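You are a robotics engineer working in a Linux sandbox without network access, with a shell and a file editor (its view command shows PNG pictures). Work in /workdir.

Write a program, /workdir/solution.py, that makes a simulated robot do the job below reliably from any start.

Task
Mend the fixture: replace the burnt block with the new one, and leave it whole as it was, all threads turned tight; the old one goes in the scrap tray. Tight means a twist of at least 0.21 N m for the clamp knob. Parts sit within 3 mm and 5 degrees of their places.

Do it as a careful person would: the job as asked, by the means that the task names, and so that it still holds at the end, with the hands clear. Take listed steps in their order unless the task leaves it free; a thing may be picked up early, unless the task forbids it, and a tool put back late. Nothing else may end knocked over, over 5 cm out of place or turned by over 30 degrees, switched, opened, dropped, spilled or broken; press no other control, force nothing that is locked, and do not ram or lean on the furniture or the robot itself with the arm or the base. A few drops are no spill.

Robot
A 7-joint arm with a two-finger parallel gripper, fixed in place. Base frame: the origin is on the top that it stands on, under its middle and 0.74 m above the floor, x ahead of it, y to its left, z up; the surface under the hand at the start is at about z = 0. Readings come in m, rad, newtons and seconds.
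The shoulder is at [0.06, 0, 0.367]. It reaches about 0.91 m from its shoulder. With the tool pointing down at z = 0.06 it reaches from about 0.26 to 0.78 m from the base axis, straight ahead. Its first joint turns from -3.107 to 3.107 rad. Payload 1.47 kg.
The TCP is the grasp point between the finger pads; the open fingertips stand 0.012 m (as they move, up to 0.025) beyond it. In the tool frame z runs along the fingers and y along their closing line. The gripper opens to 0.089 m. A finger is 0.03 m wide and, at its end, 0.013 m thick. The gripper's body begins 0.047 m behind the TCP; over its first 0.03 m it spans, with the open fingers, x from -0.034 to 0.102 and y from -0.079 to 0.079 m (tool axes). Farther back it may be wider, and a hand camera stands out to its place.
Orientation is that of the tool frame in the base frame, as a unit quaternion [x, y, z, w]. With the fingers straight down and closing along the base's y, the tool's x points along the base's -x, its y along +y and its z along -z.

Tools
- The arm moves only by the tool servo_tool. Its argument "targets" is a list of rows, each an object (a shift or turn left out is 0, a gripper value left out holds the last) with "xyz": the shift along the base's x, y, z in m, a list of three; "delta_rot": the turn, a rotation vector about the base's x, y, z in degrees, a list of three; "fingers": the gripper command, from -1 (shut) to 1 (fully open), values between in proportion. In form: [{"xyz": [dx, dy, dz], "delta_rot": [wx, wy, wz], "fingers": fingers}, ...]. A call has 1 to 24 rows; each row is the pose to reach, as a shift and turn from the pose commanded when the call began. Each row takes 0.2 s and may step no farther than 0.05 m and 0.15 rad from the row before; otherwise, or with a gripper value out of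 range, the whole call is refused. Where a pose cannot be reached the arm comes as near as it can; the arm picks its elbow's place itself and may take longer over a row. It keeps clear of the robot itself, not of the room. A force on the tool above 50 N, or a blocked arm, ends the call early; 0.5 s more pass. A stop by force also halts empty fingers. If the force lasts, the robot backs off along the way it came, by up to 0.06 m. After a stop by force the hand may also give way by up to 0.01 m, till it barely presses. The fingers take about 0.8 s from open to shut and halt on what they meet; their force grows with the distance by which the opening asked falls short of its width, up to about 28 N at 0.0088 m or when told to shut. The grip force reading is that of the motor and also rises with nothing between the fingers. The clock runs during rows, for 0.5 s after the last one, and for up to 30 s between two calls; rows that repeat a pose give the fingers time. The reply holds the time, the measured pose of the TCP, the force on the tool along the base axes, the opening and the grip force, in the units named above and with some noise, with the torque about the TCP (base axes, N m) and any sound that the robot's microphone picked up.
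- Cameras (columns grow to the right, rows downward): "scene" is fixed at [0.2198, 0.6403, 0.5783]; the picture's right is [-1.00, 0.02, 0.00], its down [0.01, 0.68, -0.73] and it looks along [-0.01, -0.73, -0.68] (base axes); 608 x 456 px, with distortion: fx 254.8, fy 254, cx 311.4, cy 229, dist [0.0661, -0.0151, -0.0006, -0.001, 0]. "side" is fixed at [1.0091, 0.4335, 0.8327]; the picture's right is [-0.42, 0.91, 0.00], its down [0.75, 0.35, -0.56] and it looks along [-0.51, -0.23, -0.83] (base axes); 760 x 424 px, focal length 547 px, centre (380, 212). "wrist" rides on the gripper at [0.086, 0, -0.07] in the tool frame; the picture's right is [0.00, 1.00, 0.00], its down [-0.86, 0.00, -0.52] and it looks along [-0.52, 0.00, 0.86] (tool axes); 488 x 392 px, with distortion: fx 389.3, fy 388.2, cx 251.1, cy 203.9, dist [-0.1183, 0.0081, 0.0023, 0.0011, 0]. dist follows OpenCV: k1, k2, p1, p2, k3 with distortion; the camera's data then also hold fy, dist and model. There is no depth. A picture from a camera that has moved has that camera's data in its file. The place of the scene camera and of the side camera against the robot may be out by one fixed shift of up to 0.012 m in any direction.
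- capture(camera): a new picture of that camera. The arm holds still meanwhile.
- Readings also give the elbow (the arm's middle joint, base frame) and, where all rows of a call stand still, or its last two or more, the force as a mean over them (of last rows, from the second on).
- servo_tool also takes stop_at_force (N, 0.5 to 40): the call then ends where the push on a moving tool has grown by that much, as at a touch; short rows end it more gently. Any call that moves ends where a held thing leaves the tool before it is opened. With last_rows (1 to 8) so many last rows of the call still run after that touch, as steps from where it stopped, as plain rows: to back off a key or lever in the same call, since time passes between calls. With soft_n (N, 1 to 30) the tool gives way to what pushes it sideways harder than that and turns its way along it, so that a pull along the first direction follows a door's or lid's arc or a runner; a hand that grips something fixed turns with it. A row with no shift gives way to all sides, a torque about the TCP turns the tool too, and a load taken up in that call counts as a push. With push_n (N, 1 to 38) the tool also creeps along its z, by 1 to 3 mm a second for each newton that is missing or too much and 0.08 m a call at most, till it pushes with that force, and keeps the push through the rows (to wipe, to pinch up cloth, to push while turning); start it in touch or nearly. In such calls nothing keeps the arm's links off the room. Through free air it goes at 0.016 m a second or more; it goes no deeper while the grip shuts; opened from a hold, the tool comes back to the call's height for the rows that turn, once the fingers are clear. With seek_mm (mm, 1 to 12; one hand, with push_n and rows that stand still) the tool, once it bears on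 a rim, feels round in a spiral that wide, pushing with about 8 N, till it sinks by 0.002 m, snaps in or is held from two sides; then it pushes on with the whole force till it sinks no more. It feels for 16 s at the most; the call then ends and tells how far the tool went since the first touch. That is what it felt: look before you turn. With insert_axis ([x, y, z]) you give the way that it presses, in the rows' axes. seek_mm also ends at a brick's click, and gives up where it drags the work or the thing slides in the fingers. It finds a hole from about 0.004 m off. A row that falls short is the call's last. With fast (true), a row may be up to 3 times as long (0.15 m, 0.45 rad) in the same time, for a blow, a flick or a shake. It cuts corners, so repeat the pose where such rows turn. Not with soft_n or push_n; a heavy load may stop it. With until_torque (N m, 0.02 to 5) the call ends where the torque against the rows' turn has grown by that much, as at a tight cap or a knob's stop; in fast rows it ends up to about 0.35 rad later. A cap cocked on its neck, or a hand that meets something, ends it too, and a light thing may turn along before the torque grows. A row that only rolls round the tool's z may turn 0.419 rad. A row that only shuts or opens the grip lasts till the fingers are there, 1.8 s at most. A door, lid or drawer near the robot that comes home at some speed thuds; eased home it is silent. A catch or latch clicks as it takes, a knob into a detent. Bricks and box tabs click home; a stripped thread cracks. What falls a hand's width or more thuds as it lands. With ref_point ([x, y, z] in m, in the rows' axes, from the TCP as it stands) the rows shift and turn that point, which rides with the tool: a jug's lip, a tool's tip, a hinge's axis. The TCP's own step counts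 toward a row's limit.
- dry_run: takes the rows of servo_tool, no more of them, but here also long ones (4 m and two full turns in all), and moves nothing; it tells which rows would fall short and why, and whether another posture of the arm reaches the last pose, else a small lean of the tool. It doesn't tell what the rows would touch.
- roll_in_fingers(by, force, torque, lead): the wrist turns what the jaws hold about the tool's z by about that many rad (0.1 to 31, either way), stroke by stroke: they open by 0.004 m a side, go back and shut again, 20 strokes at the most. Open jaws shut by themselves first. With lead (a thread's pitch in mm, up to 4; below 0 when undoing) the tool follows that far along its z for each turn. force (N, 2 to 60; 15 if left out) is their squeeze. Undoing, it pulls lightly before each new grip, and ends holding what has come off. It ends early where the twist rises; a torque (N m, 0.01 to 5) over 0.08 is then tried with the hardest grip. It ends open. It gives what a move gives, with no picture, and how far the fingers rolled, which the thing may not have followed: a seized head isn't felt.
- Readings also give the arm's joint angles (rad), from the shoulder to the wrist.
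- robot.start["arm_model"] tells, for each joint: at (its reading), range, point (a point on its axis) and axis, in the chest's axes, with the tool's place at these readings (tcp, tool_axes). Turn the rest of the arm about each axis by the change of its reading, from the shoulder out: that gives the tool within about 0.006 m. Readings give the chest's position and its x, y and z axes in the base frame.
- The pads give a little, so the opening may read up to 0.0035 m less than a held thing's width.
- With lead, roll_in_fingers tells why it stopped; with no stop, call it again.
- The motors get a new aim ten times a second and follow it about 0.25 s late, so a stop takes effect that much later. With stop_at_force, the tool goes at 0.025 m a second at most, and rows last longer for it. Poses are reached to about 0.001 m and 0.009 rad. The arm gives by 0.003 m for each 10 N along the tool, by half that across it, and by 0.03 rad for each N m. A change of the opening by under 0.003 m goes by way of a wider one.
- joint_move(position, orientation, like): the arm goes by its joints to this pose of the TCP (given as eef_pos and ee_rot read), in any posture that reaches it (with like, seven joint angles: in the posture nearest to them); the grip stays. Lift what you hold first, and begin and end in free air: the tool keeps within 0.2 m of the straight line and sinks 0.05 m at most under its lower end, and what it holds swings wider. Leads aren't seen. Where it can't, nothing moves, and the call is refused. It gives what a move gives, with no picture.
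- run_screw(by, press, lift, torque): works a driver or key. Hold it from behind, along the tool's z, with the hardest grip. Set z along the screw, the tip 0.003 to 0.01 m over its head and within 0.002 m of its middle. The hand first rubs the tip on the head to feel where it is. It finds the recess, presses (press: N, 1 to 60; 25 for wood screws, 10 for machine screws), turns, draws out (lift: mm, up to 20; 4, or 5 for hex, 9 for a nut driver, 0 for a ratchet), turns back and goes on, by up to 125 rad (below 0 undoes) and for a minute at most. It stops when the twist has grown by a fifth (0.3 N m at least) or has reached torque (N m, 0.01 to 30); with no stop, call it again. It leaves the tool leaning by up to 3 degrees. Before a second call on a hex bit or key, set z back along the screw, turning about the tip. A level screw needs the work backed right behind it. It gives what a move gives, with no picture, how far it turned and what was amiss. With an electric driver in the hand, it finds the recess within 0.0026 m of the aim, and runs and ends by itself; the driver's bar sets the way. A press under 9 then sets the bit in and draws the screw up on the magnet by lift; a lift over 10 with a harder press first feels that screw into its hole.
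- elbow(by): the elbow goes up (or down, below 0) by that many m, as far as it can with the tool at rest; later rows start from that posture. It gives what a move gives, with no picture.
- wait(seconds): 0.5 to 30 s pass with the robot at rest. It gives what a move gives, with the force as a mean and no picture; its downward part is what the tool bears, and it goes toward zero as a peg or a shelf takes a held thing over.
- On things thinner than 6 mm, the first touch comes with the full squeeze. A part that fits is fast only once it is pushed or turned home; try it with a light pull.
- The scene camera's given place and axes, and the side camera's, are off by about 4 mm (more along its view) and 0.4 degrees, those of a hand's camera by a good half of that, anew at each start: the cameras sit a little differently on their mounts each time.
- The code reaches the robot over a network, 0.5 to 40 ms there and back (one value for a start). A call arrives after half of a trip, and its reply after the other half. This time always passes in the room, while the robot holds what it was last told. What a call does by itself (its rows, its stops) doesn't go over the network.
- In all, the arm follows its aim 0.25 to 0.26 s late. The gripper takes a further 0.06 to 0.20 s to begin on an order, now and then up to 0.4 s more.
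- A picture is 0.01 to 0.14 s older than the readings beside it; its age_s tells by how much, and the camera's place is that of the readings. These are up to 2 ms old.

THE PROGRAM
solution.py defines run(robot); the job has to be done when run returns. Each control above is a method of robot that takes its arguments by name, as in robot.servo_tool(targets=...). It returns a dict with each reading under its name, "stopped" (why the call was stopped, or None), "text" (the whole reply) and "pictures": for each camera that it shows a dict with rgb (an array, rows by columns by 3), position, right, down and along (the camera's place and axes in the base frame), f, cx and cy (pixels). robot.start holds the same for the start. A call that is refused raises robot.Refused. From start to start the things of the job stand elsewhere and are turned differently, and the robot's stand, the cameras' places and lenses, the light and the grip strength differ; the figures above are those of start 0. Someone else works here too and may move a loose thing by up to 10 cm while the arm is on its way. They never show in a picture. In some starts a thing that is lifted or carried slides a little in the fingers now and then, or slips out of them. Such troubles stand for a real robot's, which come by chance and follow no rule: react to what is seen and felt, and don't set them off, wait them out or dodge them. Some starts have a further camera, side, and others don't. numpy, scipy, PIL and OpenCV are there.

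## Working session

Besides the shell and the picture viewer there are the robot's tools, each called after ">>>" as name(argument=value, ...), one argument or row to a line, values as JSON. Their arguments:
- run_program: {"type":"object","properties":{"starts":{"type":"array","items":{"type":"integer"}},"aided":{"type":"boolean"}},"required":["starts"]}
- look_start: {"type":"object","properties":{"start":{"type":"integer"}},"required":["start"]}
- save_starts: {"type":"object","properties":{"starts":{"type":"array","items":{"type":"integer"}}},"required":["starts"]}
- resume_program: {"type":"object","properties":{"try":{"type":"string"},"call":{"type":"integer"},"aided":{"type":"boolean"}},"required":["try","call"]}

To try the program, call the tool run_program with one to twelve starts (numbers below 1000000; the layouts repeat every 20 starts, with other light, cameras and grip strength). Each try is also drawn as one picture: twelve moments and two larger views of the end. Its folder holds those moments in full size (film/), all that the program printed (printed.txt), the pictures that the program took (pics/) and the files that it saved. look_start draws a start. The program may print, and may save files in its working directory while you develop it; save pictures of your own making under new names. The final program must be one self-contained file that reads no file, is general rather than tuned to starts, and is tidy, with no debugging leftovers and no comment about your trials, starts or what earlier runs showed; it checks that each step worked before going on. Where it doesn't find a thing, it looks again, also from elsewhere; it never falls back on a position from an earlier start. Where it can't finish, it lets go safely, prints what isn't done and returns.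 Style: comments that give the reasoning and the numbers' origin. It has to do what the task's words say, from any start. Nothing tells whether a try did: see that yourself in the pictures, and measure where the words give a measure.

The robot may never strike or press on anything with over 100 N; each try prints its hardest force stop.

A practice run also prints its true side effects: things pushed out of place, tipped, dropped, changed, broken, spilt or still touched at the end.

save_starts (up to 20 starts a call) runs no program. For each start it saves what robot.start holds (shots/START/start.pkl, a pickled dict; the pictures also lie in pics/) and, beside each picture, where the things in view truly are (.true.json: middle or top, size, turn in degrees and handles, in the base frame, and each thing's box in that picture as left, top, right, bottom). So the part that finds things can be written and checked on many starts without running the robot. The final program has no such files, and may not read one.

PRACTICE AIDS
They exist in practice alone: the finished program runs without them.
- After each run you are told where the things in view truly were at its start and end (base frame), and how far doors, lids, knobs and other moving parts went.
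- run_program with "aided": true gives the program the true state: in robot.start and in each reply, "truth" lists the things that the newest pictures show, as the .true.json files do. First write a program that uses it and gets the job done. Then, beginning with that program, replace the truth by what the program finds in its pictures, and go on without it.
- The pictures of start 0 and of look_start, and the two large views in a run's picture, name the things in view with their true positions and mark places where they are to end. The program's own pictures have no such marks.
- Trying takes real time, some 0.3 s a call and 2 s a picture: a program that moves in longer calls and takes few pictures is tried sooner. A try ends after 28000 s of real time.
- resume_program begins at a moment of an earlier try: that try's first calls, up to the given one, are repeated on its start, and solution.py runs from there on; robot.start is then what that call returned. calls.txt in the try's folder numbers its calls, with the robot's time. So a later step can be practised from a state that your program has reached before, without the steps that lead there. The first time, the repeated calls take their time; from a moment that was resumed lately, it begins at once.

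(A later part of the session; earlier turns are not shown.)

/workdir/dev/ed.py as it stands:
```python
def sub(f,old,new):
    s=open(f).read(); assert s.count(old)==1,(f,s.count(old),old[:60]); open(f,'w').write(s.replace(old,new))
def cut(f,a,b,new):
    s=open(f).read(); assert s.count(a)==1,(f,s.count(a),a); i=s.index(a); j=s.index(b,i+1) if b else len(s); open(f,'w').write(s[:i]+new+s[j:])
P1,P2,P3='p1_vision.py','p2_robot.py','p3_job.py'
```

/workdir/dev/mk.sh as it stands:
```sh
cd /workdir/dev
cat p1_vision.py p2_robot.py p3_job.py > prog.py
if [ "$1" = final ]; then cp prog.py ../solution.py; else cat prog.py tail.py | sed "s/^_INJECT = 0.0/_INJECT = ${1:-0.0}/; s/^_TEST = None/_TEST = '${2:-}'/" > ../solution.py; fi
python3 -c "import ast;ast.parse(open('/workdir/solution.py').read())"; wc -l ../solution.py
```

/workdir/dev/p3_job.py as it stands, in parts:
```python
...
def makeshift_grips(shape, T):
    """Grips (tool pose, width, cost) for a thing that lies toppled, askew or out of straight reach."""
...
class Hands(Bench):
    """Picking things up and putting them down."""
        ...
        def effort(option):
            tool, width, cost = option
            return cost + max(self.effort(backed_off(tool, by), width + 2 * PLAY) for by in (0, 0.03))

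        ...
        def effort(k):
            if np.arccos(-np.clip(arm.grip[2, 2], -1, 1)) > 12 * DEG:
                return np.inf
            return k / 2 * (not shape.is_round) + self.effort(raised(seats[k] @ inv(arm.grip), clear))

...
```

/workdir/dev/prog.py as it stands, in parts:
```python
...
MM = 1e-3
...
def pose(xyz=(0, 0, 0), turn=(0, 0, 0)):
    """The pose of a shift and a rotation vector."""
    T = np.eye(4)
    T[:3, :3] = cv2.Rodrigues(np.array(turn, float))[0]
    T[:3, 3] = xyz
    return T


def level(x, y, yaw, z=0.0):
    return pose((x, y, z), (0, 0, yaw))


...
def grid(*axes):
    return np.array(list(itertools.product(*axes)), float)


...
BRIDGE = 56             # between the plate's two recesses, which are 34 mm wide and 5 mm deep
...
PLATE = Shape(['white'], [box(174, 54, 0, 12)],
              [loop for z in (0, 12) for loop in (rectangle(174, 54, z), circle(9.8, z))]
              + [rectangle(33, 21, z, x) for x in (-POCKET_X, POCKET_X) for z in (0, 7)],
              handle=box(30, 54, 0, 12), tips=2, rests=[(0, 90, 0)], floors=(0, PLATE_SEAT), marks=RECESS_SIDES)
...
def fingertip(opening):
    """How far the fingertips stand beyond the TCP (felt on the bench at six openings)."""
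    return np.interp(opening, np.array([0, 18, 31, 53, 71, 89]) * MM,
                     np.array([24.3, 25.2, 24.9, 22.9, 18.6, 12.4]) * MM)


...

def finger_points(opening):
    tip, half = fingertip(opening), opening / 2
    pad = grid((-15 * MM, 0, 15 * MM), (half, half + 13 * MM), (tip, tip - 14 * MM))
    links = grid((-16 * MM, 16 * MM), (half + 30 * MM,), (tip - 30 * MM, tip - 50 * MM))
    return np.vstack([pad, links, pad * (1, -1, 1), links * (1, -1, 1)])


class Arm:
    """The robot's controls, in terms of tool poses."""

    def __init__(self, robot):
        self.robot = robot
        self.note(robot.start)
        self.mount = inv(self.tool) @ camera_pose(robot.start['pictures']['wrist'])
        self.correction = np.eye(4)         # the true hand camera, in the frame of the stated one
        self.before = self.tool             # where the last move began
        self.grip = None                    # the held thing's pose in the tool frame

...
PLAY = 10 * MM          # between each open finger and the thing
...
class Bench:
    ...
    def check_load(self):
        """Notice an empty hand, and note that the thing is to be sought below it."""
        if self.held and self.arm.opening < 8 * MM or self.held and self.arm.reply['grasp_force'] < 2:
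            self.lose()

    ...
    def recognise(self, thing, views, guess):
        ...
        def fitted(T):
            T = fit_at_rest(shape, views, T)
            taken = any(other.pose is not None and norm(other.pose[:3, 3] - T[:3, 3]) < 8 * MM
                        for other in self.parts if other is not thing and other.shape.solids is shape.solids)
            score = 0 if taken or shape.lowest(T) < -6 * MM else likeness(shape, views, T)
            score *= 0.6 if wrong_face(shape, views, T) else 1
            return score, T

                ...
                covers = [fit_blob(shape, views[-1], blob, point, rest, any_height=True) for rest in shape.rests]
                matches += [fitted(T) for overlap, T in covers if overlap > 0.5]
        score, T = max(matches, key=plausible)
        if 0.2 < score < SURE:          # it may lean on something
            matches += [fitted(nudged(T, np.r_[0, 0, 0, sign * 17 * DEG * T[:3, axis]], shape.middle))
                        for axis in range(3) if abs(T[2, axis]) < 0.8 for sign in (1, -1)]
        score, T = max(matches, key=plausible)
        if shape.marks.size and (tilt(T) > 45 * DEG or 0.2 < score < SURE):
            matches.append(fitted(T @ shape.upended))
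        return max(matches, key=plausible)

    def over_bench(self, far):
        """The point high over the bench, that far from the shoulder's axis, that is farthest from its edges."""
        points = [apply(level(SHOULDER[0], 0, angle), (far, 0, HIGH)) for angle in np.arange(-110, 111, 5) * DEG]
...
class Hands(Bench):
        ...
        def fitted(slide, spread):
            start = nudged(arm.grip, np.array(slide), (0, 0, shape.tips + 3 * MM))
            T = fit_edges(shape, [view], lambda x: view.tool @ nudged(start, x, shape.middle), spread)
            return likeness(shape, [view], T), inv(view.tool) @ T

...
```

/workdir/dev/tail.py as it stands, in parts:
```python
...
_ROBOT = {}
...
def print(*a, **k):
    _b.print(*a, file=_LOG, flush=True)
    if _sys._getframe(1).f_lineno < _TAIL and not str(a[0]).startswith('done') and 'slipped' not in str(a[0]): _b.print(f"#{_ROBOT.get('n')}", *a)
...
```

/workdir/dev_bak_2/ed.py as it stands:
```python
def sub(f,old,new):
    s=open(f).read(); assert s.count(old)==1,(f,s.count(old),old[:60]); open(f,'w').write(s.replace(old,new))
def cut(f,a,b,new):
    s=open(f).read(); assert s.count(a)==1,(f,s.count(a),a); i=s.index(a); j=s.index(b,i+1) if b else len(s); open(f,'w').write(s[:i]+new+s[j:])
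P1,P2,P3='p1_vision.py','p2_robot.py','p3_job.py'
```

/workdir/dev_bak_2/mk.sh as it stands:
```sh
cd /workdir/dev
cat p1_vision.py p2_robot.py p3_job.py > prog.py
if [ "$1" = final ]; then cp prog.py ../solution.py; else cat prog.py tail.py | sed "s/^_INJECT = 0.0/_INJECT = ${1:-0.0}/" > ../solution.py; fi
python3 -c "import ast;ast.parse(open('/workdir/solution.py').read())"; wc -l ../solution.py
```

View /workdir/runs/026_start62/film.png

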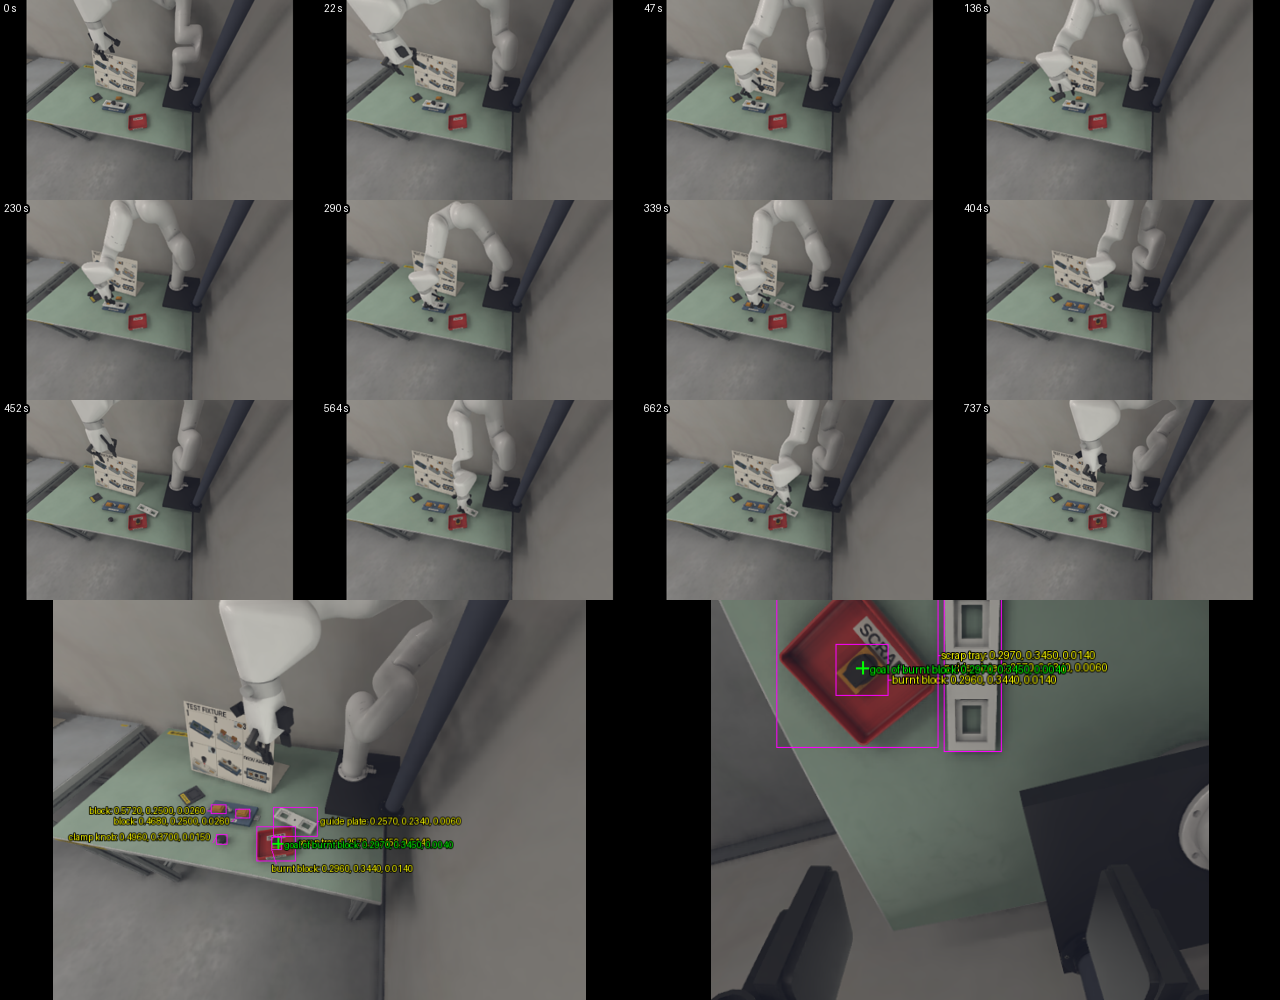

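```bash
cd /workdir/dev; cat > /tmp/e5.py <<'E'
from ed import *
cut(P2,"def finger_points(opening):","\n\nclass Arm:",'''def finger_points(opening):
    """Points on both fingers; at the tips so close together that no wall of the tray fits between."""
    tip, half = fingertip(opening) / MM, opening / 2 / MM
    finger = np.vstack([grid(np.linspace(-15, 15, 7), np.linspace(half, half + 13, 4), (tip,)),
                        grid((-15, 0, 15), (half, half + 13), (tip - 14,)),
                        grid((-16, 16), (half + 30,), (tip - 30, tip - 50))]) * MM
    return np.vstack([finger, finger * (1, -1, 1)])
''')
open('tail.py','a').write('''if _TEST == 'bridge':
    _choose = Hands.choose_grip
    def _choose2(self, thing, seats):
        if thing is self.plate and _ROBOT.get('b', 0) < 3:
            _ROBOT['b'] = _ROBOT.get('b', 0) + 1
            if _ROBOT['b'] == 2:
                options = [o for o in makeshift_grips(PLATE, thing.pose) if o[1] == BRIDGE * MM]
                return min(options, key=lambda o: self.effort(o[0], o[1] + 2 * PLAY))[:2] if print('  bridge efforts', [self.effort(o[0], o[1] + 2 * PLAY) for o in options]) is None else None
        return _choose(self, thing, seats)
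    Hands.choose_grip = _choose2
''')
E
python3 - < /tmp/e5.py; bash mk.sh 0.0 bridge
```

```text
1765 ../solution.py
```

>>> run_program(
  starts=[62,65,66],
  aided=true,
)

```text
start 62: the program ran to its end; ended at 709 s after 284 calls; force stops 0; side effects: none; picture: runs/027_start62/film.png
truly, at the start (base frame, m): block middle [0.572, 0.25, 0.026], turned -180.0 degrees; block middle [0.537, 0.164, 0.01], turned 9.0 degrees; guide plate middle [0.52, 0.25, 0.036], turned -180.0 degrees; clamp knob middle [0.52, 0.25, 0.057], turned -180.0 degrees; burnt block middle [0.468, 0.25, 0.026], turned -180.0 degrees; scrap top [0.297, 0.347, 0.004], turned -159.0 degrees; fixture leaflet middle [0.598, -0.009, 0.133], turned 172.0 degrees; exchange stand middle [0.732, 0.196, 0.005], turned 147.0 degrees
truly, at the end (base frame, m): block middle [0.572, 0.25, 0.026], turned 180.0 degrees; block middle [0.468, 0.25, 0.026], turned 0.0 degrees; guide plate middle [0.519, 0.251, 0.036], turned 180.0 degrees; clamp knob middle [0.52, 0.25, 0.057], turned 85.0 degrees; burnt block middle [0.296, 0.347, 0.014], turned 111.0 degrees; scrap top [0.297, 0.347, 0.004], turned -159.0 degrees; fixture leaflet middle [0.598, -0.009, 0.133], turned 172.0 degrees; exchange stand middle [0.732, 0.196, 0.005], turned 147.0 degrees; scrap tray middle [0.297, 0.347, 0.014], turned -159.0 degrees
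#283 The fixture is mended; the knob took 0.38 N m.
cpu 48 calls 284

start 65: the program ran to its end; ended at 708 s after 275 calls; force stops 0; side effects: none; picture: runs/027_start65/film.png
truly, at the start (base frame, m): block middle [0.2, -0.522, 0.026], turned 90.0 degrees; block middle [0.215, -0.662, 0.01], turned -8.0 degrees; guide plate middle [0.2, -0.47, 0.036], turned 90.0 degrees; clamp knob middle [0.2, -0.47, 0.057], turned 90.0 degrees; burnt block middle [0.2, -0.418, 0.026], turned 90.0 degrees; scrap top [0.1, -0.209, 0.004], turned 55.0 degrees; scrap tray middle [0.1, -0.209, 0.014], turned 55.0 degrees; fixture leaflet middle [-0.04, -0.586, 0.133], turned 87.0 degrees
truly, at the end (base frame, m): block middle [0.2, -0.522, 0.026], turned 90.0 degrees; block middle [0.2, -0.418, 0.026], turned -90.0 degrees; guide plate middle [0.2, -0.47, 0.036], turned 89.0 degrees; clamp knob middle [0.2, -0.47, 0.057], turned -7.0 degrees; burnt block middle [0.086, -0.228, 0.014], turned 55.0 degrees; scrap top [0.1, -0.209, 0.004], turned 55.0 degrees; fixture leaflet middle [-0.04, -0.586, 0.133], turned 87.0 degrees
#130 the new block is no longer as it was; trying again
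#274 The fixture is mended; the knob took 0.37 N m.
cpu 53 calls 275

start 66: the program ran to its end; ended at 764 s after 302 calls; force stops 0; side effects: none; picture: runs/027_start66/film.png
truly, at the start (base frame, m): block middle [0.522, 0.2, 0.026], turned -180.0 degrees; block middle [0.74, -0.007, 0.01], turned -166.0 degrees; guide plate middle [0.47, 0.2, 0.036], turned -180.0 degrees; clamp knob middle [0.47, 0.2, 0.057], turned -180.0 degrees; burnt block middle [0.418, 0.2, 0.026], turned -180.0 degrees; scrap top [0.279, 0.227, 0.004], turned -177.0 degrees; scrap tray middle [0.279, 0.227, 0.014], turned -177.0 degrees
truly, at the end (base frame, m): block middle [0.522, 0.2, 0.026], turned 180.0 degrees; block middle [0.418, 0.2, 0.026], turned 180.0 degrees; guide plate middle [0.469, 0.2, 0.036], turned 179.0 degrees; clamp knob middle [0.47, 0.2, 0.057], turned 110.0 degrees; burnt block middle [0.279, 0.228, 0.014], turned 93.0 degrees; scrap top [0.279, 0.227, 0.004], turned -177.0 degrees; fixture leaflet middle [0.442, -0.022, 0.133], turned 176.0 degrees; scrap tray middle [0.279, 0.227, 0.014], turned -177.0 degrees
#301 The fixture is mended; the knob took 0.37 N m.
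cpu 73 calls 302
```

```bash
cd /workdir/runs; for s in 62 65 66; do echo == $s; awk '/check the other block/{f=1} /put the plate on/{f=0} f' 027_start$s/log.txt | grep "close_on\|grip \|let_go\|trying\|bridge\|recognise" | cut -c1-200; done
```

```text
== 62
 #137 recognise1 guide plate 0.96 [300.0, 188.5, -0.0] yaw -14.8 tilt 0.0 ERR [-0.0, -0.5, -0.0] dyaw 0.2 truetilt 0
  bridge efforts [np.float64(0.08574722869620328), np.float64(0.7239465633975036)]
 #140 close_on guide plate [300.3, 189.4, -0.0] yaw -14.9 tilt 0.0 ERR [0.3, 0.4, -0.0] dyaw 0.1 truetilt 0 lean [-0.  0.  0.] twist -0.64 w 0.056
 #147 grip guide plate True [-0.7  0.5 31.5] pitch 0.5 ERR [0.6, 0.0, -1.0] dyaw -0.1 truetilt 0
 #149 let_go guide plate [285.8, 191.5, -0.9] yaw -0.2 tilt 0.2
 #153 recognise1 guide plate 0.99 [284.0, 189.6, -0.0] yaw -0.1 tilt 0.0 ERR [0.0, -0.4, -0.0] dyaw -0.1 truetilt 0
 #156 close_on guide plate [284.3, 189.4, -0.1] yaw -0.1 tilt 0.0 ERR [0.3, -0.6, -0.1] dyaw -0.1 truetilt 0 lean [ 0.  0. -0.] twist 0.70 w 0.054
 #162 grip guide plate True [ 0.2  0.5 26. ] pitch 0.4 ERR [0.9, 0.0, -0.2] dyaw -0.7 truetilt 0
 #173 let_go guide plate [520.0, 250.5, 29.2] yaw -0.1 tilt 0.3
 #177 recognise1 guide plate 0.99 [519.2, 250.6, 30.0] yaw -0.1 tilt 0.0 ERR [-0.8, -0.4, -0.0] dyaw -0.1 truetilt 0
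== 65
 #155 recognise1 guide plate 1.00 [313.8, -305.1, -0.0] yaw 104.7 tilt 0.0 ERR [-0.2, -0.1, -0.0] dyaw -0.3 truetilt 0
  bridge efforts [np.float64(0.2102661258091574), np.float64(0.34334548255991687)]
 #159 close_on guide plate [314.3, -305.5, 0.1] yaw 104.6 tilt 0.0 ERR [0.3, -0.5, 0.1] dyaw -0.4 truetilt 0 lean [-0.  0.  0.] twist 2.01 w 0.056
 #164 grip guide plate True [-0.1 -0.4 30.6] pitch 0.2 ERR [-0.5, -0.5, 0.1] dyaw -0.4 truetilt 0
 #166 let_go guide plate [315.8, -305.6, -0.4] yaw 104.6 tilt 0.2
 #170 recognise1 guide plate 0.98 [315.5, -304.9, -0.0] yaw 104.5 tilt 0.0 ERR [-0.5, 0.1, -0.0] dyaw -0.5 truetilt 0
 #173 close_on guide plate [315.7, -305.0, 0.0] yaw 104.6 tilt 0.0 ERR [-0.3, 0.0, 0.0] dyaw -0.4 truetilt 0 lean [ 0.  0. -0.] twist 0.44 w 0.054
 #179 grip guide plate True [-0.  -0.5 24.4] pitch 0.6 ERR [-0.1, -0.2, 0.4] dyaw -0.5 truetilt 0
 #188 let_go guide plate [200.2, -470.8, 29.8] yaw 89.7 tilt 0.2
 #192 recognise1 guide plate 1.00 [199.5, -469.9, 30.0] yaw 89.7 tilt 0.0 ERR [-0.5, 0.1, 0.0] dyaw -0.3 truetilt 0
== 66
 #181 recognise1 guide plate 1.00 [629.4, 116.7, -0.0] yaw 0.3 tilt 0.0 ERR [-0.6, 0.7, -0.0] dyaw 0.3 truetilt 0
  bridge efforts [np.float64(0.1355099825852884), np.float64(1.1429980237879631)]
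 #184 close_on guide plate [629.3, 116.9, -1.4] yaw 0.3 tilt 0.0 ERR [-0.7, 0.9, -1.4] dyaw 0.3 truetilt 0 lean [-0.  0.  0.] twist -1.37 w 0.056
 #190 grip guide plate True [-0.1  0.3 30.1] pitch 0.4 ERR [0.1, 0.4, -1.0] dyaw 0.3 truetilt 0
 #192 let_go guide plate [615.4, 114.8, -0.7] yaw 0.3 tilt 0.4
 #196 recognise1 guide plate 0.97 [614.9, 114.8, -0.0] yaw 0.4 tilt 0.0 ERR [-0.1, -0.2, -0.0] dyaw 0.4 truetilt 0
 #199 close_on guide plate [615.5, 114.8, -0.0] yaw 0.4 tilt 0.0 ERR [0.5, -0.2, -0.0] dyaw 0.4 truetilt 0 lean [ 0.  0. -0.] twist 0.20 w 0.054
 #210 grip guide plate True [ 0.5  0.2 25.2] pitch 0.5 ERR [0.6, 0.1, -0.3] dyaw 0.4 truetilt 0
 #219 let_go guide plate [469.8, 200.1, 29.9] yaw 0.3 tilt 0.1
 #223 recognise1 guide plate 1.00 [469.3, 200.6, 30.0] yaw 0.3 tilt 0.0 ERR [0.3, 0.6, -0.0] dyaw 0.3 truetilt 0
```

```bash
cd /workdir; cat start0/pics/000_scene.json | head -c 600; echo; ls shots/0/pics; cat shots/0/pics/000_side.true.json | head -c 2500; python3 - <<'E'
from PIL import Image
import glob
fs=sorted(glob.glob('/workdir/runs/027_start66/pics/*wrist.png'))[:6]
ims=[Image.open(f) for f in fs]
W=Image.new('RGB',(488*3,392*2))
for k,i in enumerate(ims): W.paste(i,(k%3*488,k//3*392))
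W.save('/tmp/a.png')
E
```

```text
{"position": [0.2198, 0.6403, 0.5783], "right": [-0.9999, 0.0169, 0.0], "down": [0.0115, 0.6811, -0.7321], "along": [-0.0124, -0.732, -0.6812], "f": 254.8, "cx": 311.4, "cy": 229.0, "fy": 254.0, "dist": [0.0661, -0.0151, -0.0006, -0.001, 0], "model": "radial", "age_s": 0.045}
000_scene.json
000_scene.png
000_scene.true.json
000_side.json
000_side.png
000_side.true.json
000_wrist.json
000_wrist.png
000_wrist.true.json
{"time_s": 0.0, "things": [{"name": "block", "centre": [0.572, 0.15, 0.026], "size": [0.044, 0.03, 0.02], "yaw": -180.0, "tilt": 0, "foot_top_z": [0.016, 0.036], "box": [326, 212, 344, 230]}, {"name": "block", "centre": [0.756, 0.249, 0.01], "size": [0.044, 0.03, 0.02], "yaw": -113.0, "tilt": 0, "foot_top_z": [0.0, 0.02], "box": [321, 326, 354, 361]}, {"name": "guide plate", "centre": [0.52, 0.15, 0.036], "size": [0.174, 0.054, 0.012], "yaw": -180.0, "tilt": 0, "foot_top_z": [0.03, 0.042], "box": [311, 157, 383, 244]}, {"name": "clamp knob", "centre": [0.52, 0.15, 0.057], "size": [0.032, 0.032, 0.03], "yaw": -180.0, "tilt": 0, "foot_top_z": [0.042, 0.072], "box": [338, 179, 357, 201]}, {"name": "burnt block", "centre": [0.468, 0.15, 0.026], "size": [0.044, 0.03, 0.02], "yaw": -180.0, "tilt": 0, "foot_top_z": [0.016, 0.036], "box": [353, 170, 370, 185]}, {"name": "scrap", "top": [0.251, 0.218, 0.004], "size": [0.124, 0.104], "yaw": -174.0}, {"name": "scrap tray", "centre": [0.251, 0.218, 0.014], "size": [0.13, 0.11, 0.028], "yaw": -174.0, "tilt": 0, "foot_top_z": [0.0, 0.028], "box": [404, 86, 471, 150]}, {"name": "exchange stand", "centre": [0.738, 0.086, 0.005], "size": [0.084, 0.08, 0.009], "yaw": -160.0, "tilt": 0, "foot_top_z": [0.0, 0.009], "box": [225, 270, 283, 321]}]}
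```

View /tmp/a.png

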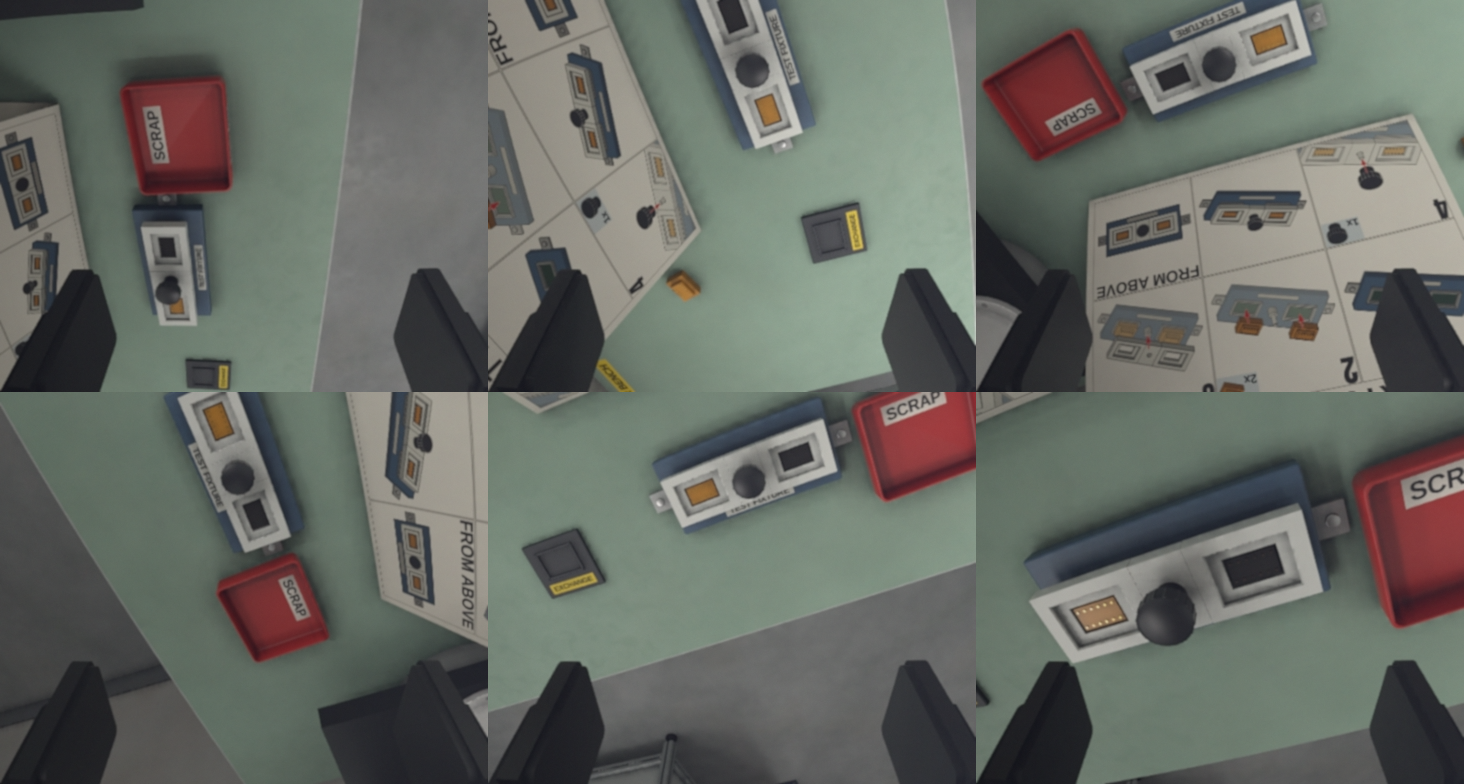

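```bash
cd /workdir/dev; cat > /tmp/e6.py <<'E'
from ed import *
sub(P2,"""            matches.append(fitted(T @ shape.upended))
        return max(matches, key=plausible)
""","""            matches.append(fitted(T @ shape.upended))
        score, T = max(matches, key=plausible)
        swapped = thing.pose is not None and T[:3, 0] @ thing.pose[:3, 0] < 0      # both ends look alike: keep them
        return score, T @ level(0, 0, np.pi * swapped)
""")
sub(P2,"""        if self.held and self.arm.opening < 8 * MM or self.held and self.arm.reply['grasp_force'] < 2:
""","""        if self.held and (self.arm.opening < 8 * MM or self.arm.reply['grasp_force'] < 2):
""")
E
python3 - < /tmp/e6.py; bash mk.sh; python3 - <<'E'
import ast,re,collections
s=open('/workdir/dev/prog.py').read()
t=ast.parse(s)
names=collections.Counter(re.findall(r'[A-Za-z_]\w*',re.sub(r'#.*','',s)))
defs=[n.name for n in ast.walk(t) if isinstance(n,(ast.FunctionDef,ast.ClassDef))]+[x.id for n in ast.walk(t) if isinstance(n,ast.Assign) for tg in n.targets for x in ast.walk(tg) if isinstance(x,ast.Name)]+[x.attr for n in ast.walk(t) if isinstance(n,ast.Assign) for tg in n.targets for x in ast.walk(tg) if isinstance(x,ast.Attribute)]
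print([d for d in set(defs) if names[d]<2])
for i,l in enumerate(s.split('\n'),1):
    if len(l)>120: print(i,len(l),l.strip()[:90])
E
```

```text
1767 ../solution.py
['run']
225 123 solids=[box(44, 30, 0, 14), Solid(np.vstack([rectangle(32, 20, 14), rectangle(32, 20, 18.5
238 124 [Solid([corner for z in (0, 27.5) for size in ((128.5, 99), (119, 108.5)) for corner in re
470 123 needed = agreement(shape, views, free) - 0.08 + 0.05 * min(shape.lowest(free) / MM, 0)    
475 121 trials.insert(0, fit_pose(shape, views, raised(flat, -shape.off_floor(flat)), LYING_FLAT, 
492 122 mean = cv2.remap(view.rgb.astype('f').mean(2), view.pixels(marks).astype('f'), None, cv2.I
849 122 if norm(miss[:2]) < 0.45 * MM and abs(miss[2]) < 0.8 * MM and norm(turn_between(self.tool,
867 121 self.do('joint_move', position=T[:3, 3].tolist(), orientation=orientation.tolist(), like=n
1091 122 yield self.ring_of_views(self.over_bench(far), HIGH) + [View(self.arm.picture(name)) for n
1196 124 self.frame = fit_edges(FIXTURE, views, model, LYING_FLAT + (3 * MM,) * 3 + (0.5 * DEG,) * 
1255 128 covered = ((np.abs(handle[..., 0]) < 15 * MM) & (np.abs(handle[..., 2] - fingertip(width) 
1261 122 if shape is PLATE and tilt(T) < 50 * DEG:       # by its bridge, from inside its recesses:
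1379 127 T = pose(turn=lean * np.cross(outward(np.r_[xy, 0]), UP)) @ level(0, 0, yaw) @ setting_dow
1414 123 # If it will still lie toppled, the next grip has to lean: that needs the middle of the re
1431 125 left = np.minimum(room_round(apply(T, shape.points)), room_round(apply(T @ inv(arm.grip), 
1438 125 spots = [(apply(self.tray.pose, offset)[:2], heading(self.tray.pose) + k * np.pi / 2, lean
1536 123 return norm(T[:2, 3] - self.frame[:2, 3]) < 3.5 * MM and T[2, 3] < (THREAD_START + 2.5) * 
1619 126 ('check the other block', lambda: self.put_in_seat(self.sound, self.seat(POCKET_FLOOR, -se
1620 125 ('put the plate on', lambda: self.put_in_seat(self.plate, self.seat(PLATE_SEAT), [STUD_TOP
```

>>> run_program(
  starts=[100,101,102,104,105,106,107,108,109,110,111,112],
  aided=true,
)

```text
start 100: the program ran to its end; ended at 675 s after 264 calls; force stops 0; side effects: none; picture: runs/028_start100/film.png
truly, at the start (base frame, m): block middle [0.572, 0.15, 0.026], turned -180.0 degrees; block middle [0.756, 0.249, 0.01], turned -113.0 degrees; guide plate middle [0.52, 0.15, 0.036], turned -180.0 degrees; clamp knob middle [0.52, 0.15, 0.057], turned -180.0 degrees; burnt block middle [0.468, 0.15, 0.026], turned -180.0 degrees; scrap top [0.251, 0.218, 0.004], turned -174.0 degrees; scrap tray middle [0.251, 0.218, 0.014], turned -174.0 degrees
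truly, at the end (base frame, m): block middle [0.572, 0.15, 0.026], turned 180.0 degrees; block middle [0.468, 0.15, 0.026], turned 180.0 degrees; guide plate middle [0.519, 0.15, 0.036], turned 179.0 degrees; clamp knob middle [0.52, 0.15, 0.057], turned 79.0 degrees; burnt block middle [0.249, 0.219, 0.014], turned -174.0 degrees; scrap top [0.251, 0.218, 0.004], turned -174.0 degrees; fixture leaflet middle [0.517, -0.14, 0.133], turned 171.0 degrees; exchange stand middle [0.738, 0.086, 0.005], turned -160.0 degrees
#263 The fixture is mended; the knob took 0.37 N m.
cpu 50 calls 264

start 101: the program ran to its end; ended at 665 s after 255 calls; force stops 0; side effects: none; picture: runs/028_start101/film.png
truly, at the start (base frame, m): block middle [0.25, 0.428, 0.026], turned 90.0 degrees; block middle [0.278, 0.273, 0.013], turned 7.0 degrees; guide plate middle [0.25, 0.48, 0.036], turned 90.0 degrees; clamp knob middle [0.25, 0.48, 0.057], turned 90.0 degrees; burnt block middle [0.25, 0.532, 0.026], turned 90.0 degrees; scrap top [0.24, 0.752, 0.004], turned 103.0 degrees; fixture leaflet middle [-0.019, 0.557, 0.133], turned 99.0 degrees
truly, at the end (base frame, m): block middle [0.25, 0.428, 0.026], turned 90.0 degrees; block middle [0.25, 0.532, 0.026], turned 90.0 degrees; guide plate middle [0.25, 0.479, 0.036], turned 89.0 degrees; clamp knob middle [0.25, 0.48, 0.057], turned 6.0 degrees; burnt block middle [0.24, 0.747, 0.014], turned 105.0 degrees; scrap top [0.24, 0.752, 0.004], turned 103.0 degrees; fixture leaflet middle [-0.019, 0.557, 0.133], turned 99.0 degrees; exchange stand middle [0.339, 0.253, 0.005], turned 90.0 degrees
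#254 The fixture is mended; the knob took 0.37 N m.
cpu 47 calls 255

start 102: the program ran to its end; ended at 710 s after 270 calls; force stops 0; side effects: none; picture: runs/028_start102/film.png
truly, at the start (base frame, m): block middle [0.572, 0.25, 0.026], turned -180.0 degrees; block middle [0.537, 0.164, 0.01], turned 9.0 degrees; guide plate middle [0.52, 0.25, 0.036], turned -180.0 degrees; clamp knob middle [0.52, 0.25, 0.057], turned -180.0 degrees; burnt block middle [0.468, 0.25, 0.026], turned -180.0 degrees; scrap top [0.297, 0.347, 0.004], turned -159.0 degrees; scrap tray middle [0.297, 0.347, 0.014], turned -159.0 degrees
truly, at the end (base frame, m): block middle [0.572, 0.25, 0.026], turned 180.0 degrees; block middle [0.468, 0.25, 0.026], turned 0.0 degrees; guide plate middle [0.52, 0.25, 0.036], turned -1.0 degrees; clamp knob middle [0.52, 0.25, 0.057], turned 76.0 degrees; burnt block middle [0.296, 0.348, 0.014], turned 111.0 degrees; scrap top [0.297, 0.347, 0.004], turned -159.0 degrees; fixture leaflet middle [0.598, -0.009, 0.133], turned 172.0 degrees; exchange stand middle [0.732, 0.196, 0.005], turned 147.0 degrees; scrap tray middle [0.297, 0.347, 0.014], turned -159.0 degrees
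#116 the new block is no longer as it was; trying again
#269 The fixture is mended; the knob took 0.36 N m.
cpu 48 calls 270

start 104: the program ran to its end; ended at 662 s after 244 calls; force stops 0; side effects: none; picture: runs/028_start104/film.png
truly, at the start (base frame, m): block middle [0.25, 0.428, 0.026], turned 90.0 degrees; block middle [0.277, 0.143, 0.01], turned -31.0 degrees; guide plate middle [0.25, 0.48, 0.036], turned 90.0 degrees; clamp knob middle [0.25, 0.48, 0.057], turned 90.0 degrees; burnt block middle [0.25, 0.532, 0.026], turned 90.0 degrees; scrap top [0.245, 0.716, 0.004], turned 82.0 degrees; exchange stand middle [0.176, 0.301, 0.005], turned 110.0 degrees
truly, at the end (base frame, m): block middle [0.25, 0.428, 0.026], turned 89.0 degrees; block middle [0.251, 0.532, 0.026], turned -90.0 degrees; guide plate middle [0.25, 0.48, 0.036], turned 89.0 degrees; clamp knob middle [0.25, 0.48, 0.057], turned -15.0 degrees; burnt block middle [0.245, 0.712, 0.014], turned 81.0 degrees; scrap top [0.245, 0.716, 0.004], turned 82.0 degrees; fixture leaflet middle [-0.05, 0.426, 0.133], turned 108.0 degrees; exchange stand middle [0.176, 0.301, 0.005], turned 110.0 degrees; scrap tray middle [0.245, 0.716, 0.014], turned 82.0 degrees
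#243 The fixture is mended; the knob took 0.36 N m.
cpu 45 calls 244

start 105: the program ran to its end; ended at 682 s after 246 calls; force stops 0; side effects: none; picture: runs/028_start105/film.png
truly, at the start (base frame, m): block middle [0.2, -0.522, 0.026], turned 90.0 degrees; block middle [0.215, -0.662, 0.01], turned -8.0 degrees; guide plate middle [0.2, -0.47, 0.036], turned 90.0 degrees; clamp knob middle [0.2, -0.47, 0.057], turned 90.0 degrees; burnt block middle [0.2, -0.418, 0.026], turned 90.0 degrees; scrap top [0.1, -0.209, 0.004], turned 55.0 degrees; fixture leaflet middle [-0.04, -0.586, 0.133], turned 87.0 degrees; scrap tray middle [0.1, -0.209, 0.014], turned 55.0 degrees; exchange stand middle [0.233, -0.756, 0.005], turned 84.0 degrees
truly, at the end (base frame, m): block middle [0.2, -0.522, 0.026], turned 90.0 degrees; block middle [0.2, -0.418, 0.026], turned -90.0 degrees; guide plate middle [0.2, -0.47, 0.036], turned 90.0 degrees; clamp knob middle [0.2, -0.47, 0.057], turned 2.0 degrees; burnt block middle [0.087, -0.228, 0.014], turned 55.0 degrees; scrap top [0.1, -0.209, 0.004], turned 55.0 degrees; fixture leaflet middle [-0.04, -0.586, 0.133], turned 87.0 degrees
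#245 The fixture is mended; the knob took 0.36 N m.
cpu 49 calls 246

start 106: the program ran to its end; ended at 721 s after 265 calls; force stops 0; side effects: none; picture: runs/028_start106/film.png
truly, at the start (base frame, m): block middle [0.522, 0.2, 0.026], turned -180.0 degrees; block middle [0.74, -0.007, 0.01], turned -166.0 degrees; guide plate middle [0.47, 0.2, 0.036], turned -180.0 degrees; clamp knob middle [0.47, 0.2, 0.057], turned -180.0 degrees; burnt block middle [0.418, 0.2, 0.026], turned -180.0 degrees; scrap top [0.279, 0.227, 0.004], turned -177.0 degrees; fixture leaflet middle [0.442, -0.022, 0.133], turned 176.0 degrees; scrap tray middle [0.279, 0.227, 0.014], turned -177.0 degrees
truly, at the end (base frame, m): block middle [0.522, 0.2, 0.026], turned 180.0 degrees; block middle [0.418, 0.2, 0.026], turned 180.0 degrees; guide plate middle [0.469, 0.2, 0.036], turned 180.0 degrees; clamp knob middle [0.47, 0.2, 0.057], turned 105.0 degrees; burnt block middle [0.279, 0.227, 0.014], turned 92.0 degrees; scrap top [0.279, 0.227, 0.004], turned -177.0 degrees; fixture leaflet middle [0.442, -0.022, 0.133], turned 176.0 degrees; scrap tray middle [0.279, 0.227, 0.014], turned -177.0 degrees
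#73 LOST guide plate z 0.066
#264 The fixture is mended; the knob took 0.37 N m.
cpu 65 calls 265

start 107: the program ran to its end; ended at 736 s after 297 calls; force stops 0; side effects: none; picture: runs/028_start107/film.png
truly, at the start (base frame, m): block middle [0.25, -0.572, 0.026], turned 90.0 degrees; block middle [0.2, -0.7, 0.01], turned 27.0 degrees; guide plate middle [0.25, -0.52, 0.036], turned 90.0 degrees; clamp knob middle [0.25, -0.52, 0.057], turned 90.0 degrees; burnt block middle [0.25, -0.468, 0.026], turned 90.0 degrees; scrap top [0.263, -0.324, 0.004], turned 101.0 degrees; fixture leaflet middle [-0.068, -0.465, 0.133], turned 80.0 degrees; scrap tray middle [0.263, -0.324, 0.014], turned 101.0 degrees; exchange stand middle [0.317, -0.705, 0.005], turned 63.0 degrees
truly, at the end (base frame, m): block middle [0.25, -0.572, 0.026], turned 90.0 degrees; block middle [0.25, -0.468, 0.026], turned -90.0 degrees; guide plate middle [0.249, -0.52, 0.036], turned 90.0 degrees; clamp knob middle [0.25, -0.52, 0.057], turned -46.0 degrees; burnt block middle [0.263, -0.324, 0.014], turned 101.0 degrees; scrap top [0.263, -0.324, 0.004], turned 101.0 degrees; scrap tray middle [0.263, -0.324, 0.014], turned 101.0 degrees; exchange stand middle [0.317, -0.705, 0.005], turned 63.0 degrees; fixture leaflet middle [-0.068, -0.465, 0.133], turned 80.0 degrees
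#128 something lies where the new block was to go; trying again
#296 The fixture is mended; the knob took 0.37 N m.
cpu 61 calls 297

start 108: the program ran to its end; ended at 680 s after 239 calls; force stops 0; side effects: none; picture: runs/028_start108/film.png
truly, at the start (base frame, m): block middle [0.428, -0.25, 0.026], turned 0.0 degrees; block middle [0.239, -0.3, 0.014], turned 94.0 degrees; guide plate middle [0.48, -0.25, 0.036], turned 0.0 degrees; clamp knob middle [0.48, -0.25, 0.057], turned 0.0 degrees; burnt block middle [0.532, -0.25, 0.026], turned 0.0 degrees; scrap top [0.708, -0.207, 0.004], turned 16.0 degrees; exchange stand middle [0.29, -0.313, 0.005], turned 8.0 degrees
truly, at the end (base frame, m): block middle [0.428, -0.25, 0.026], turned 0.0 degrees; block middle [0.532, -0.25, 0.026], turned 180.0 degrees; guide plate middle [0.48, -0.25, 0.036], turned 0.0 degrees; clamp knob middle [0.48, -0.25, 0.057], turned -71.0 degrees; burnt block middle [0.708, -0.206, 0.014], turned 16.0 degrees; scrap top [0.708, -0.207, 0.004], turned 16.0 degrees; exchange stand middle [0.29, -0.313, 0.005], turned 8.0 degrees; scrap tray middle [0.708, -0.207, 0.014], turned 16.0 degrees; fixture leaflet middle [0.608, 0.074, 0.133], turned -11.0 degrees
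#238 The fixture is mended; the knob took 0.36 N m.
cpu 56 calls 239

start 109: the program ran to its end; ended at 680 s after 262 calls; force stops 0; side effects: none; picture: runs/028_start109/film.png
truly, at the start (base frame, m): block middle [0.2, 0.378, 0.026], turned 90.0 degrees; block middle [0.336, 0.221, 0.01], turned 113.0 degrees; guide plate middle [0.2, 0.43, 0.036], turned 90.0 degrees; clamp knob middle [0.2, 0.43, 0.057], turned 90.0 degrees; burnt block middle [0.2, 0.482, 0.026], turned 90.0 degrees; scrap top [0.232, 0.679, 0.004], turned 120.0 degrees; fixture leaflet middle [-0.034, 0.546, 0.133], turned 96.0 degrees; exchange stand middle [0.069, 0.196, 0.005], turned 66.0 degrees; scrap tray middle [0.232, 0.679, 0.014], turned 120.0 degrees
truly, at the end (base frame, m): block middle [0.2, 0.378, 0.026], turned 90.0 degrees; block middle [0.2, 0.482, 0.026], turned 90.0 degrees; guide plate middle [0.201, 0.431, 0.036], turned 89.0 degrees; clamp knob middle [0.2, 0.43, 0.057], turned -20.0 degrees; burnt block middle [0.231, 0.679, 0.014], turned 120.0 degrees; scrap top [0.232, 0.679, 0.004], turned 120.0 degrees; fixture leaflet middle [-0.034, 0.546, 0.133], turned 96.0 degrees; scrap tray middle [0.232, 0.679, 0.014], turned 120.0 degrees
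#261 The fixture is mended; the knob took 0.36 N m.
cpu 49 calls 262

start 110: the program ran to its end; ended at 700 s after 266 calls; force stops 0; side effects: none; picture: runs/028_start110/film.png
truly, at the start (base frame, m): block middle [0.409, 0.197, 0.026], turned 45.0 degrees; block middle [0.282, 0.056, 0.01], turned -119.0 degrees; guide plate middle [0.445, 0.233, 0.036], turned 45.0 degrees; clamp knob middle [0.445, 0.233, 0.057], turned 45.0 degrees; burnt block middle [0.482, 0.27, 0.026], turned 45.0 degrees; scrap top [0.67, 0.339, 0.004], turned 72.0 degrees; exchange stand middle [0.2, 0.144, 0.005], turned 22.0 degrees; scrap tray middle [0.67, 0.339, 0.014], turned 72.0 degrees
truly, at the end (base frame, m): block middle [0.409, 0.197, 0.026], turned 45.0 degrees; block middle [0.483, 0.27, 0.026], turned -135.0 degrees; guide plate middle [0.447, 0.234, 0.036], turned 45.0 degrees; clamp knob middle [0.445, 0.233, 0.057], turned -41.0 degrees; burnt block middle [0.671, 0.338, 0.014], turned 73.0 degrees; scrap top [0.67, 0.339, 0.004], turned 72.0 degrees; fixture leaflet middle [0.351, 0.521, 0.133], turned 63.0 degrees; scrap tray middle [0.67, 0.339, 0.014], turned 72.0 degrees
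#132 LOST new block z 0.074
#265 The fixture is mended; the knob took 0.38 N m.
cpu 52 calls 266

start 111: the program ran to its end; ended at 672 s after 245 calls; force stops 0; side effects: none; picture: runs/028_start111/film.png
truly, at the start (base frame, m): block middle [0.472, 0.25, 0.026], turned -180.0 degrees; block middle [0.667, 0.131, 0.01], turned 39.0 degrees; guide plate middle [0.42, 0.25, 0.036], turned -180.0 degrees; clamp knob middle [0.42, 0.25, 0.057], turned -180.0 degrees; burnt block middle [0.368, 0.25, 0.026], turned -180.0 degrees; scrap top [0.16, 0.29, 0.004], turned 160.0 degrees; scrap tray middle [0.16, 0.29, 0.014], turned 160.0 degrees; fixture leaflet middle [0.449, -0.062, 0.133], turned -171.0 degrees; exchange stand middle [0.585, 0.132, 0.005], turned -177.0 degrees
truly, at the end (base frame, m): block middle [0.472, 0.25, 0.026], turned 180.0 degrees; block middle [0.368, 0.25, 0.026], turned 0.0 degrees; guide plate middle [0.419, 0.251, 0.036], turned 180.0 degrees; clamp knob middle [0.42, 0.25, 0.057], turned 103.0 degrees; burnt block middle [0.164, 0.302, 0.014], turned 70.0 degrees; scrap top [0.16, 0.29, 0.004], turned 160.0 degrees; exchange stand middle [0.585, 0.132, 0.005], turned -177.0 degrees; fixture leaflet middle [0.449, -0.062, 0.133], turned -171.0 degrees; scrap tray middle [0.16, 0.29, 0.014], turned 160.0 degrees
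#244 The fixture is mended; the knob took 0.37 N m.
cpu 48 calls 245

start 112: the program ran to its end; ended at 676 s after 271 calls; force stops 0; side effects: none; picture: runs/028_start112/film.png
truly, at the start (base frame, m): block middle [0.409, 0.126, 0.026], turned 45.0 degrees; block middle [0.384, 0.238, 0.01], turned -157.0 degrees; guide plate middle [0.445, 0.163, 0.036], turned 45.0 degrees; clamp knob middle [0.445, 0.163, 0.057], turned 45.0 degrees; burnt block middle [0.482, 0.199, 0.026], turned 45.0 degrees; scrap top [0.652, 0.392, 0.004], turned 47.0 degrees
truly, at the end (base frame, m): block middle [0.408, 0.126, 0.026], turned 45.0 degrees; block middle [0.482, 0.2, 0.026], turned -135.0 degrees; guide plate middle [0.445, 0.163, 0.036], turned 44.0 degrees; clamp knob middle [0.445, 0.163, 0.057], turned -40.0 degrees; burnt block middle [0.654, 0.394, 0.014], turned 46.0 degrees; scrap top [0.652, 0.392, 0.004], turned 47.0 degrees; fixture leaflet middle [0.325, 0.441, 0.133], turned 48.0 degrees; exchange stand middle [0.227, 0.135, 0.005], turned 47.0 degrees
#270 The fixture is mended; the knob took 0.37 N m.
cpu 50 calls 271
```

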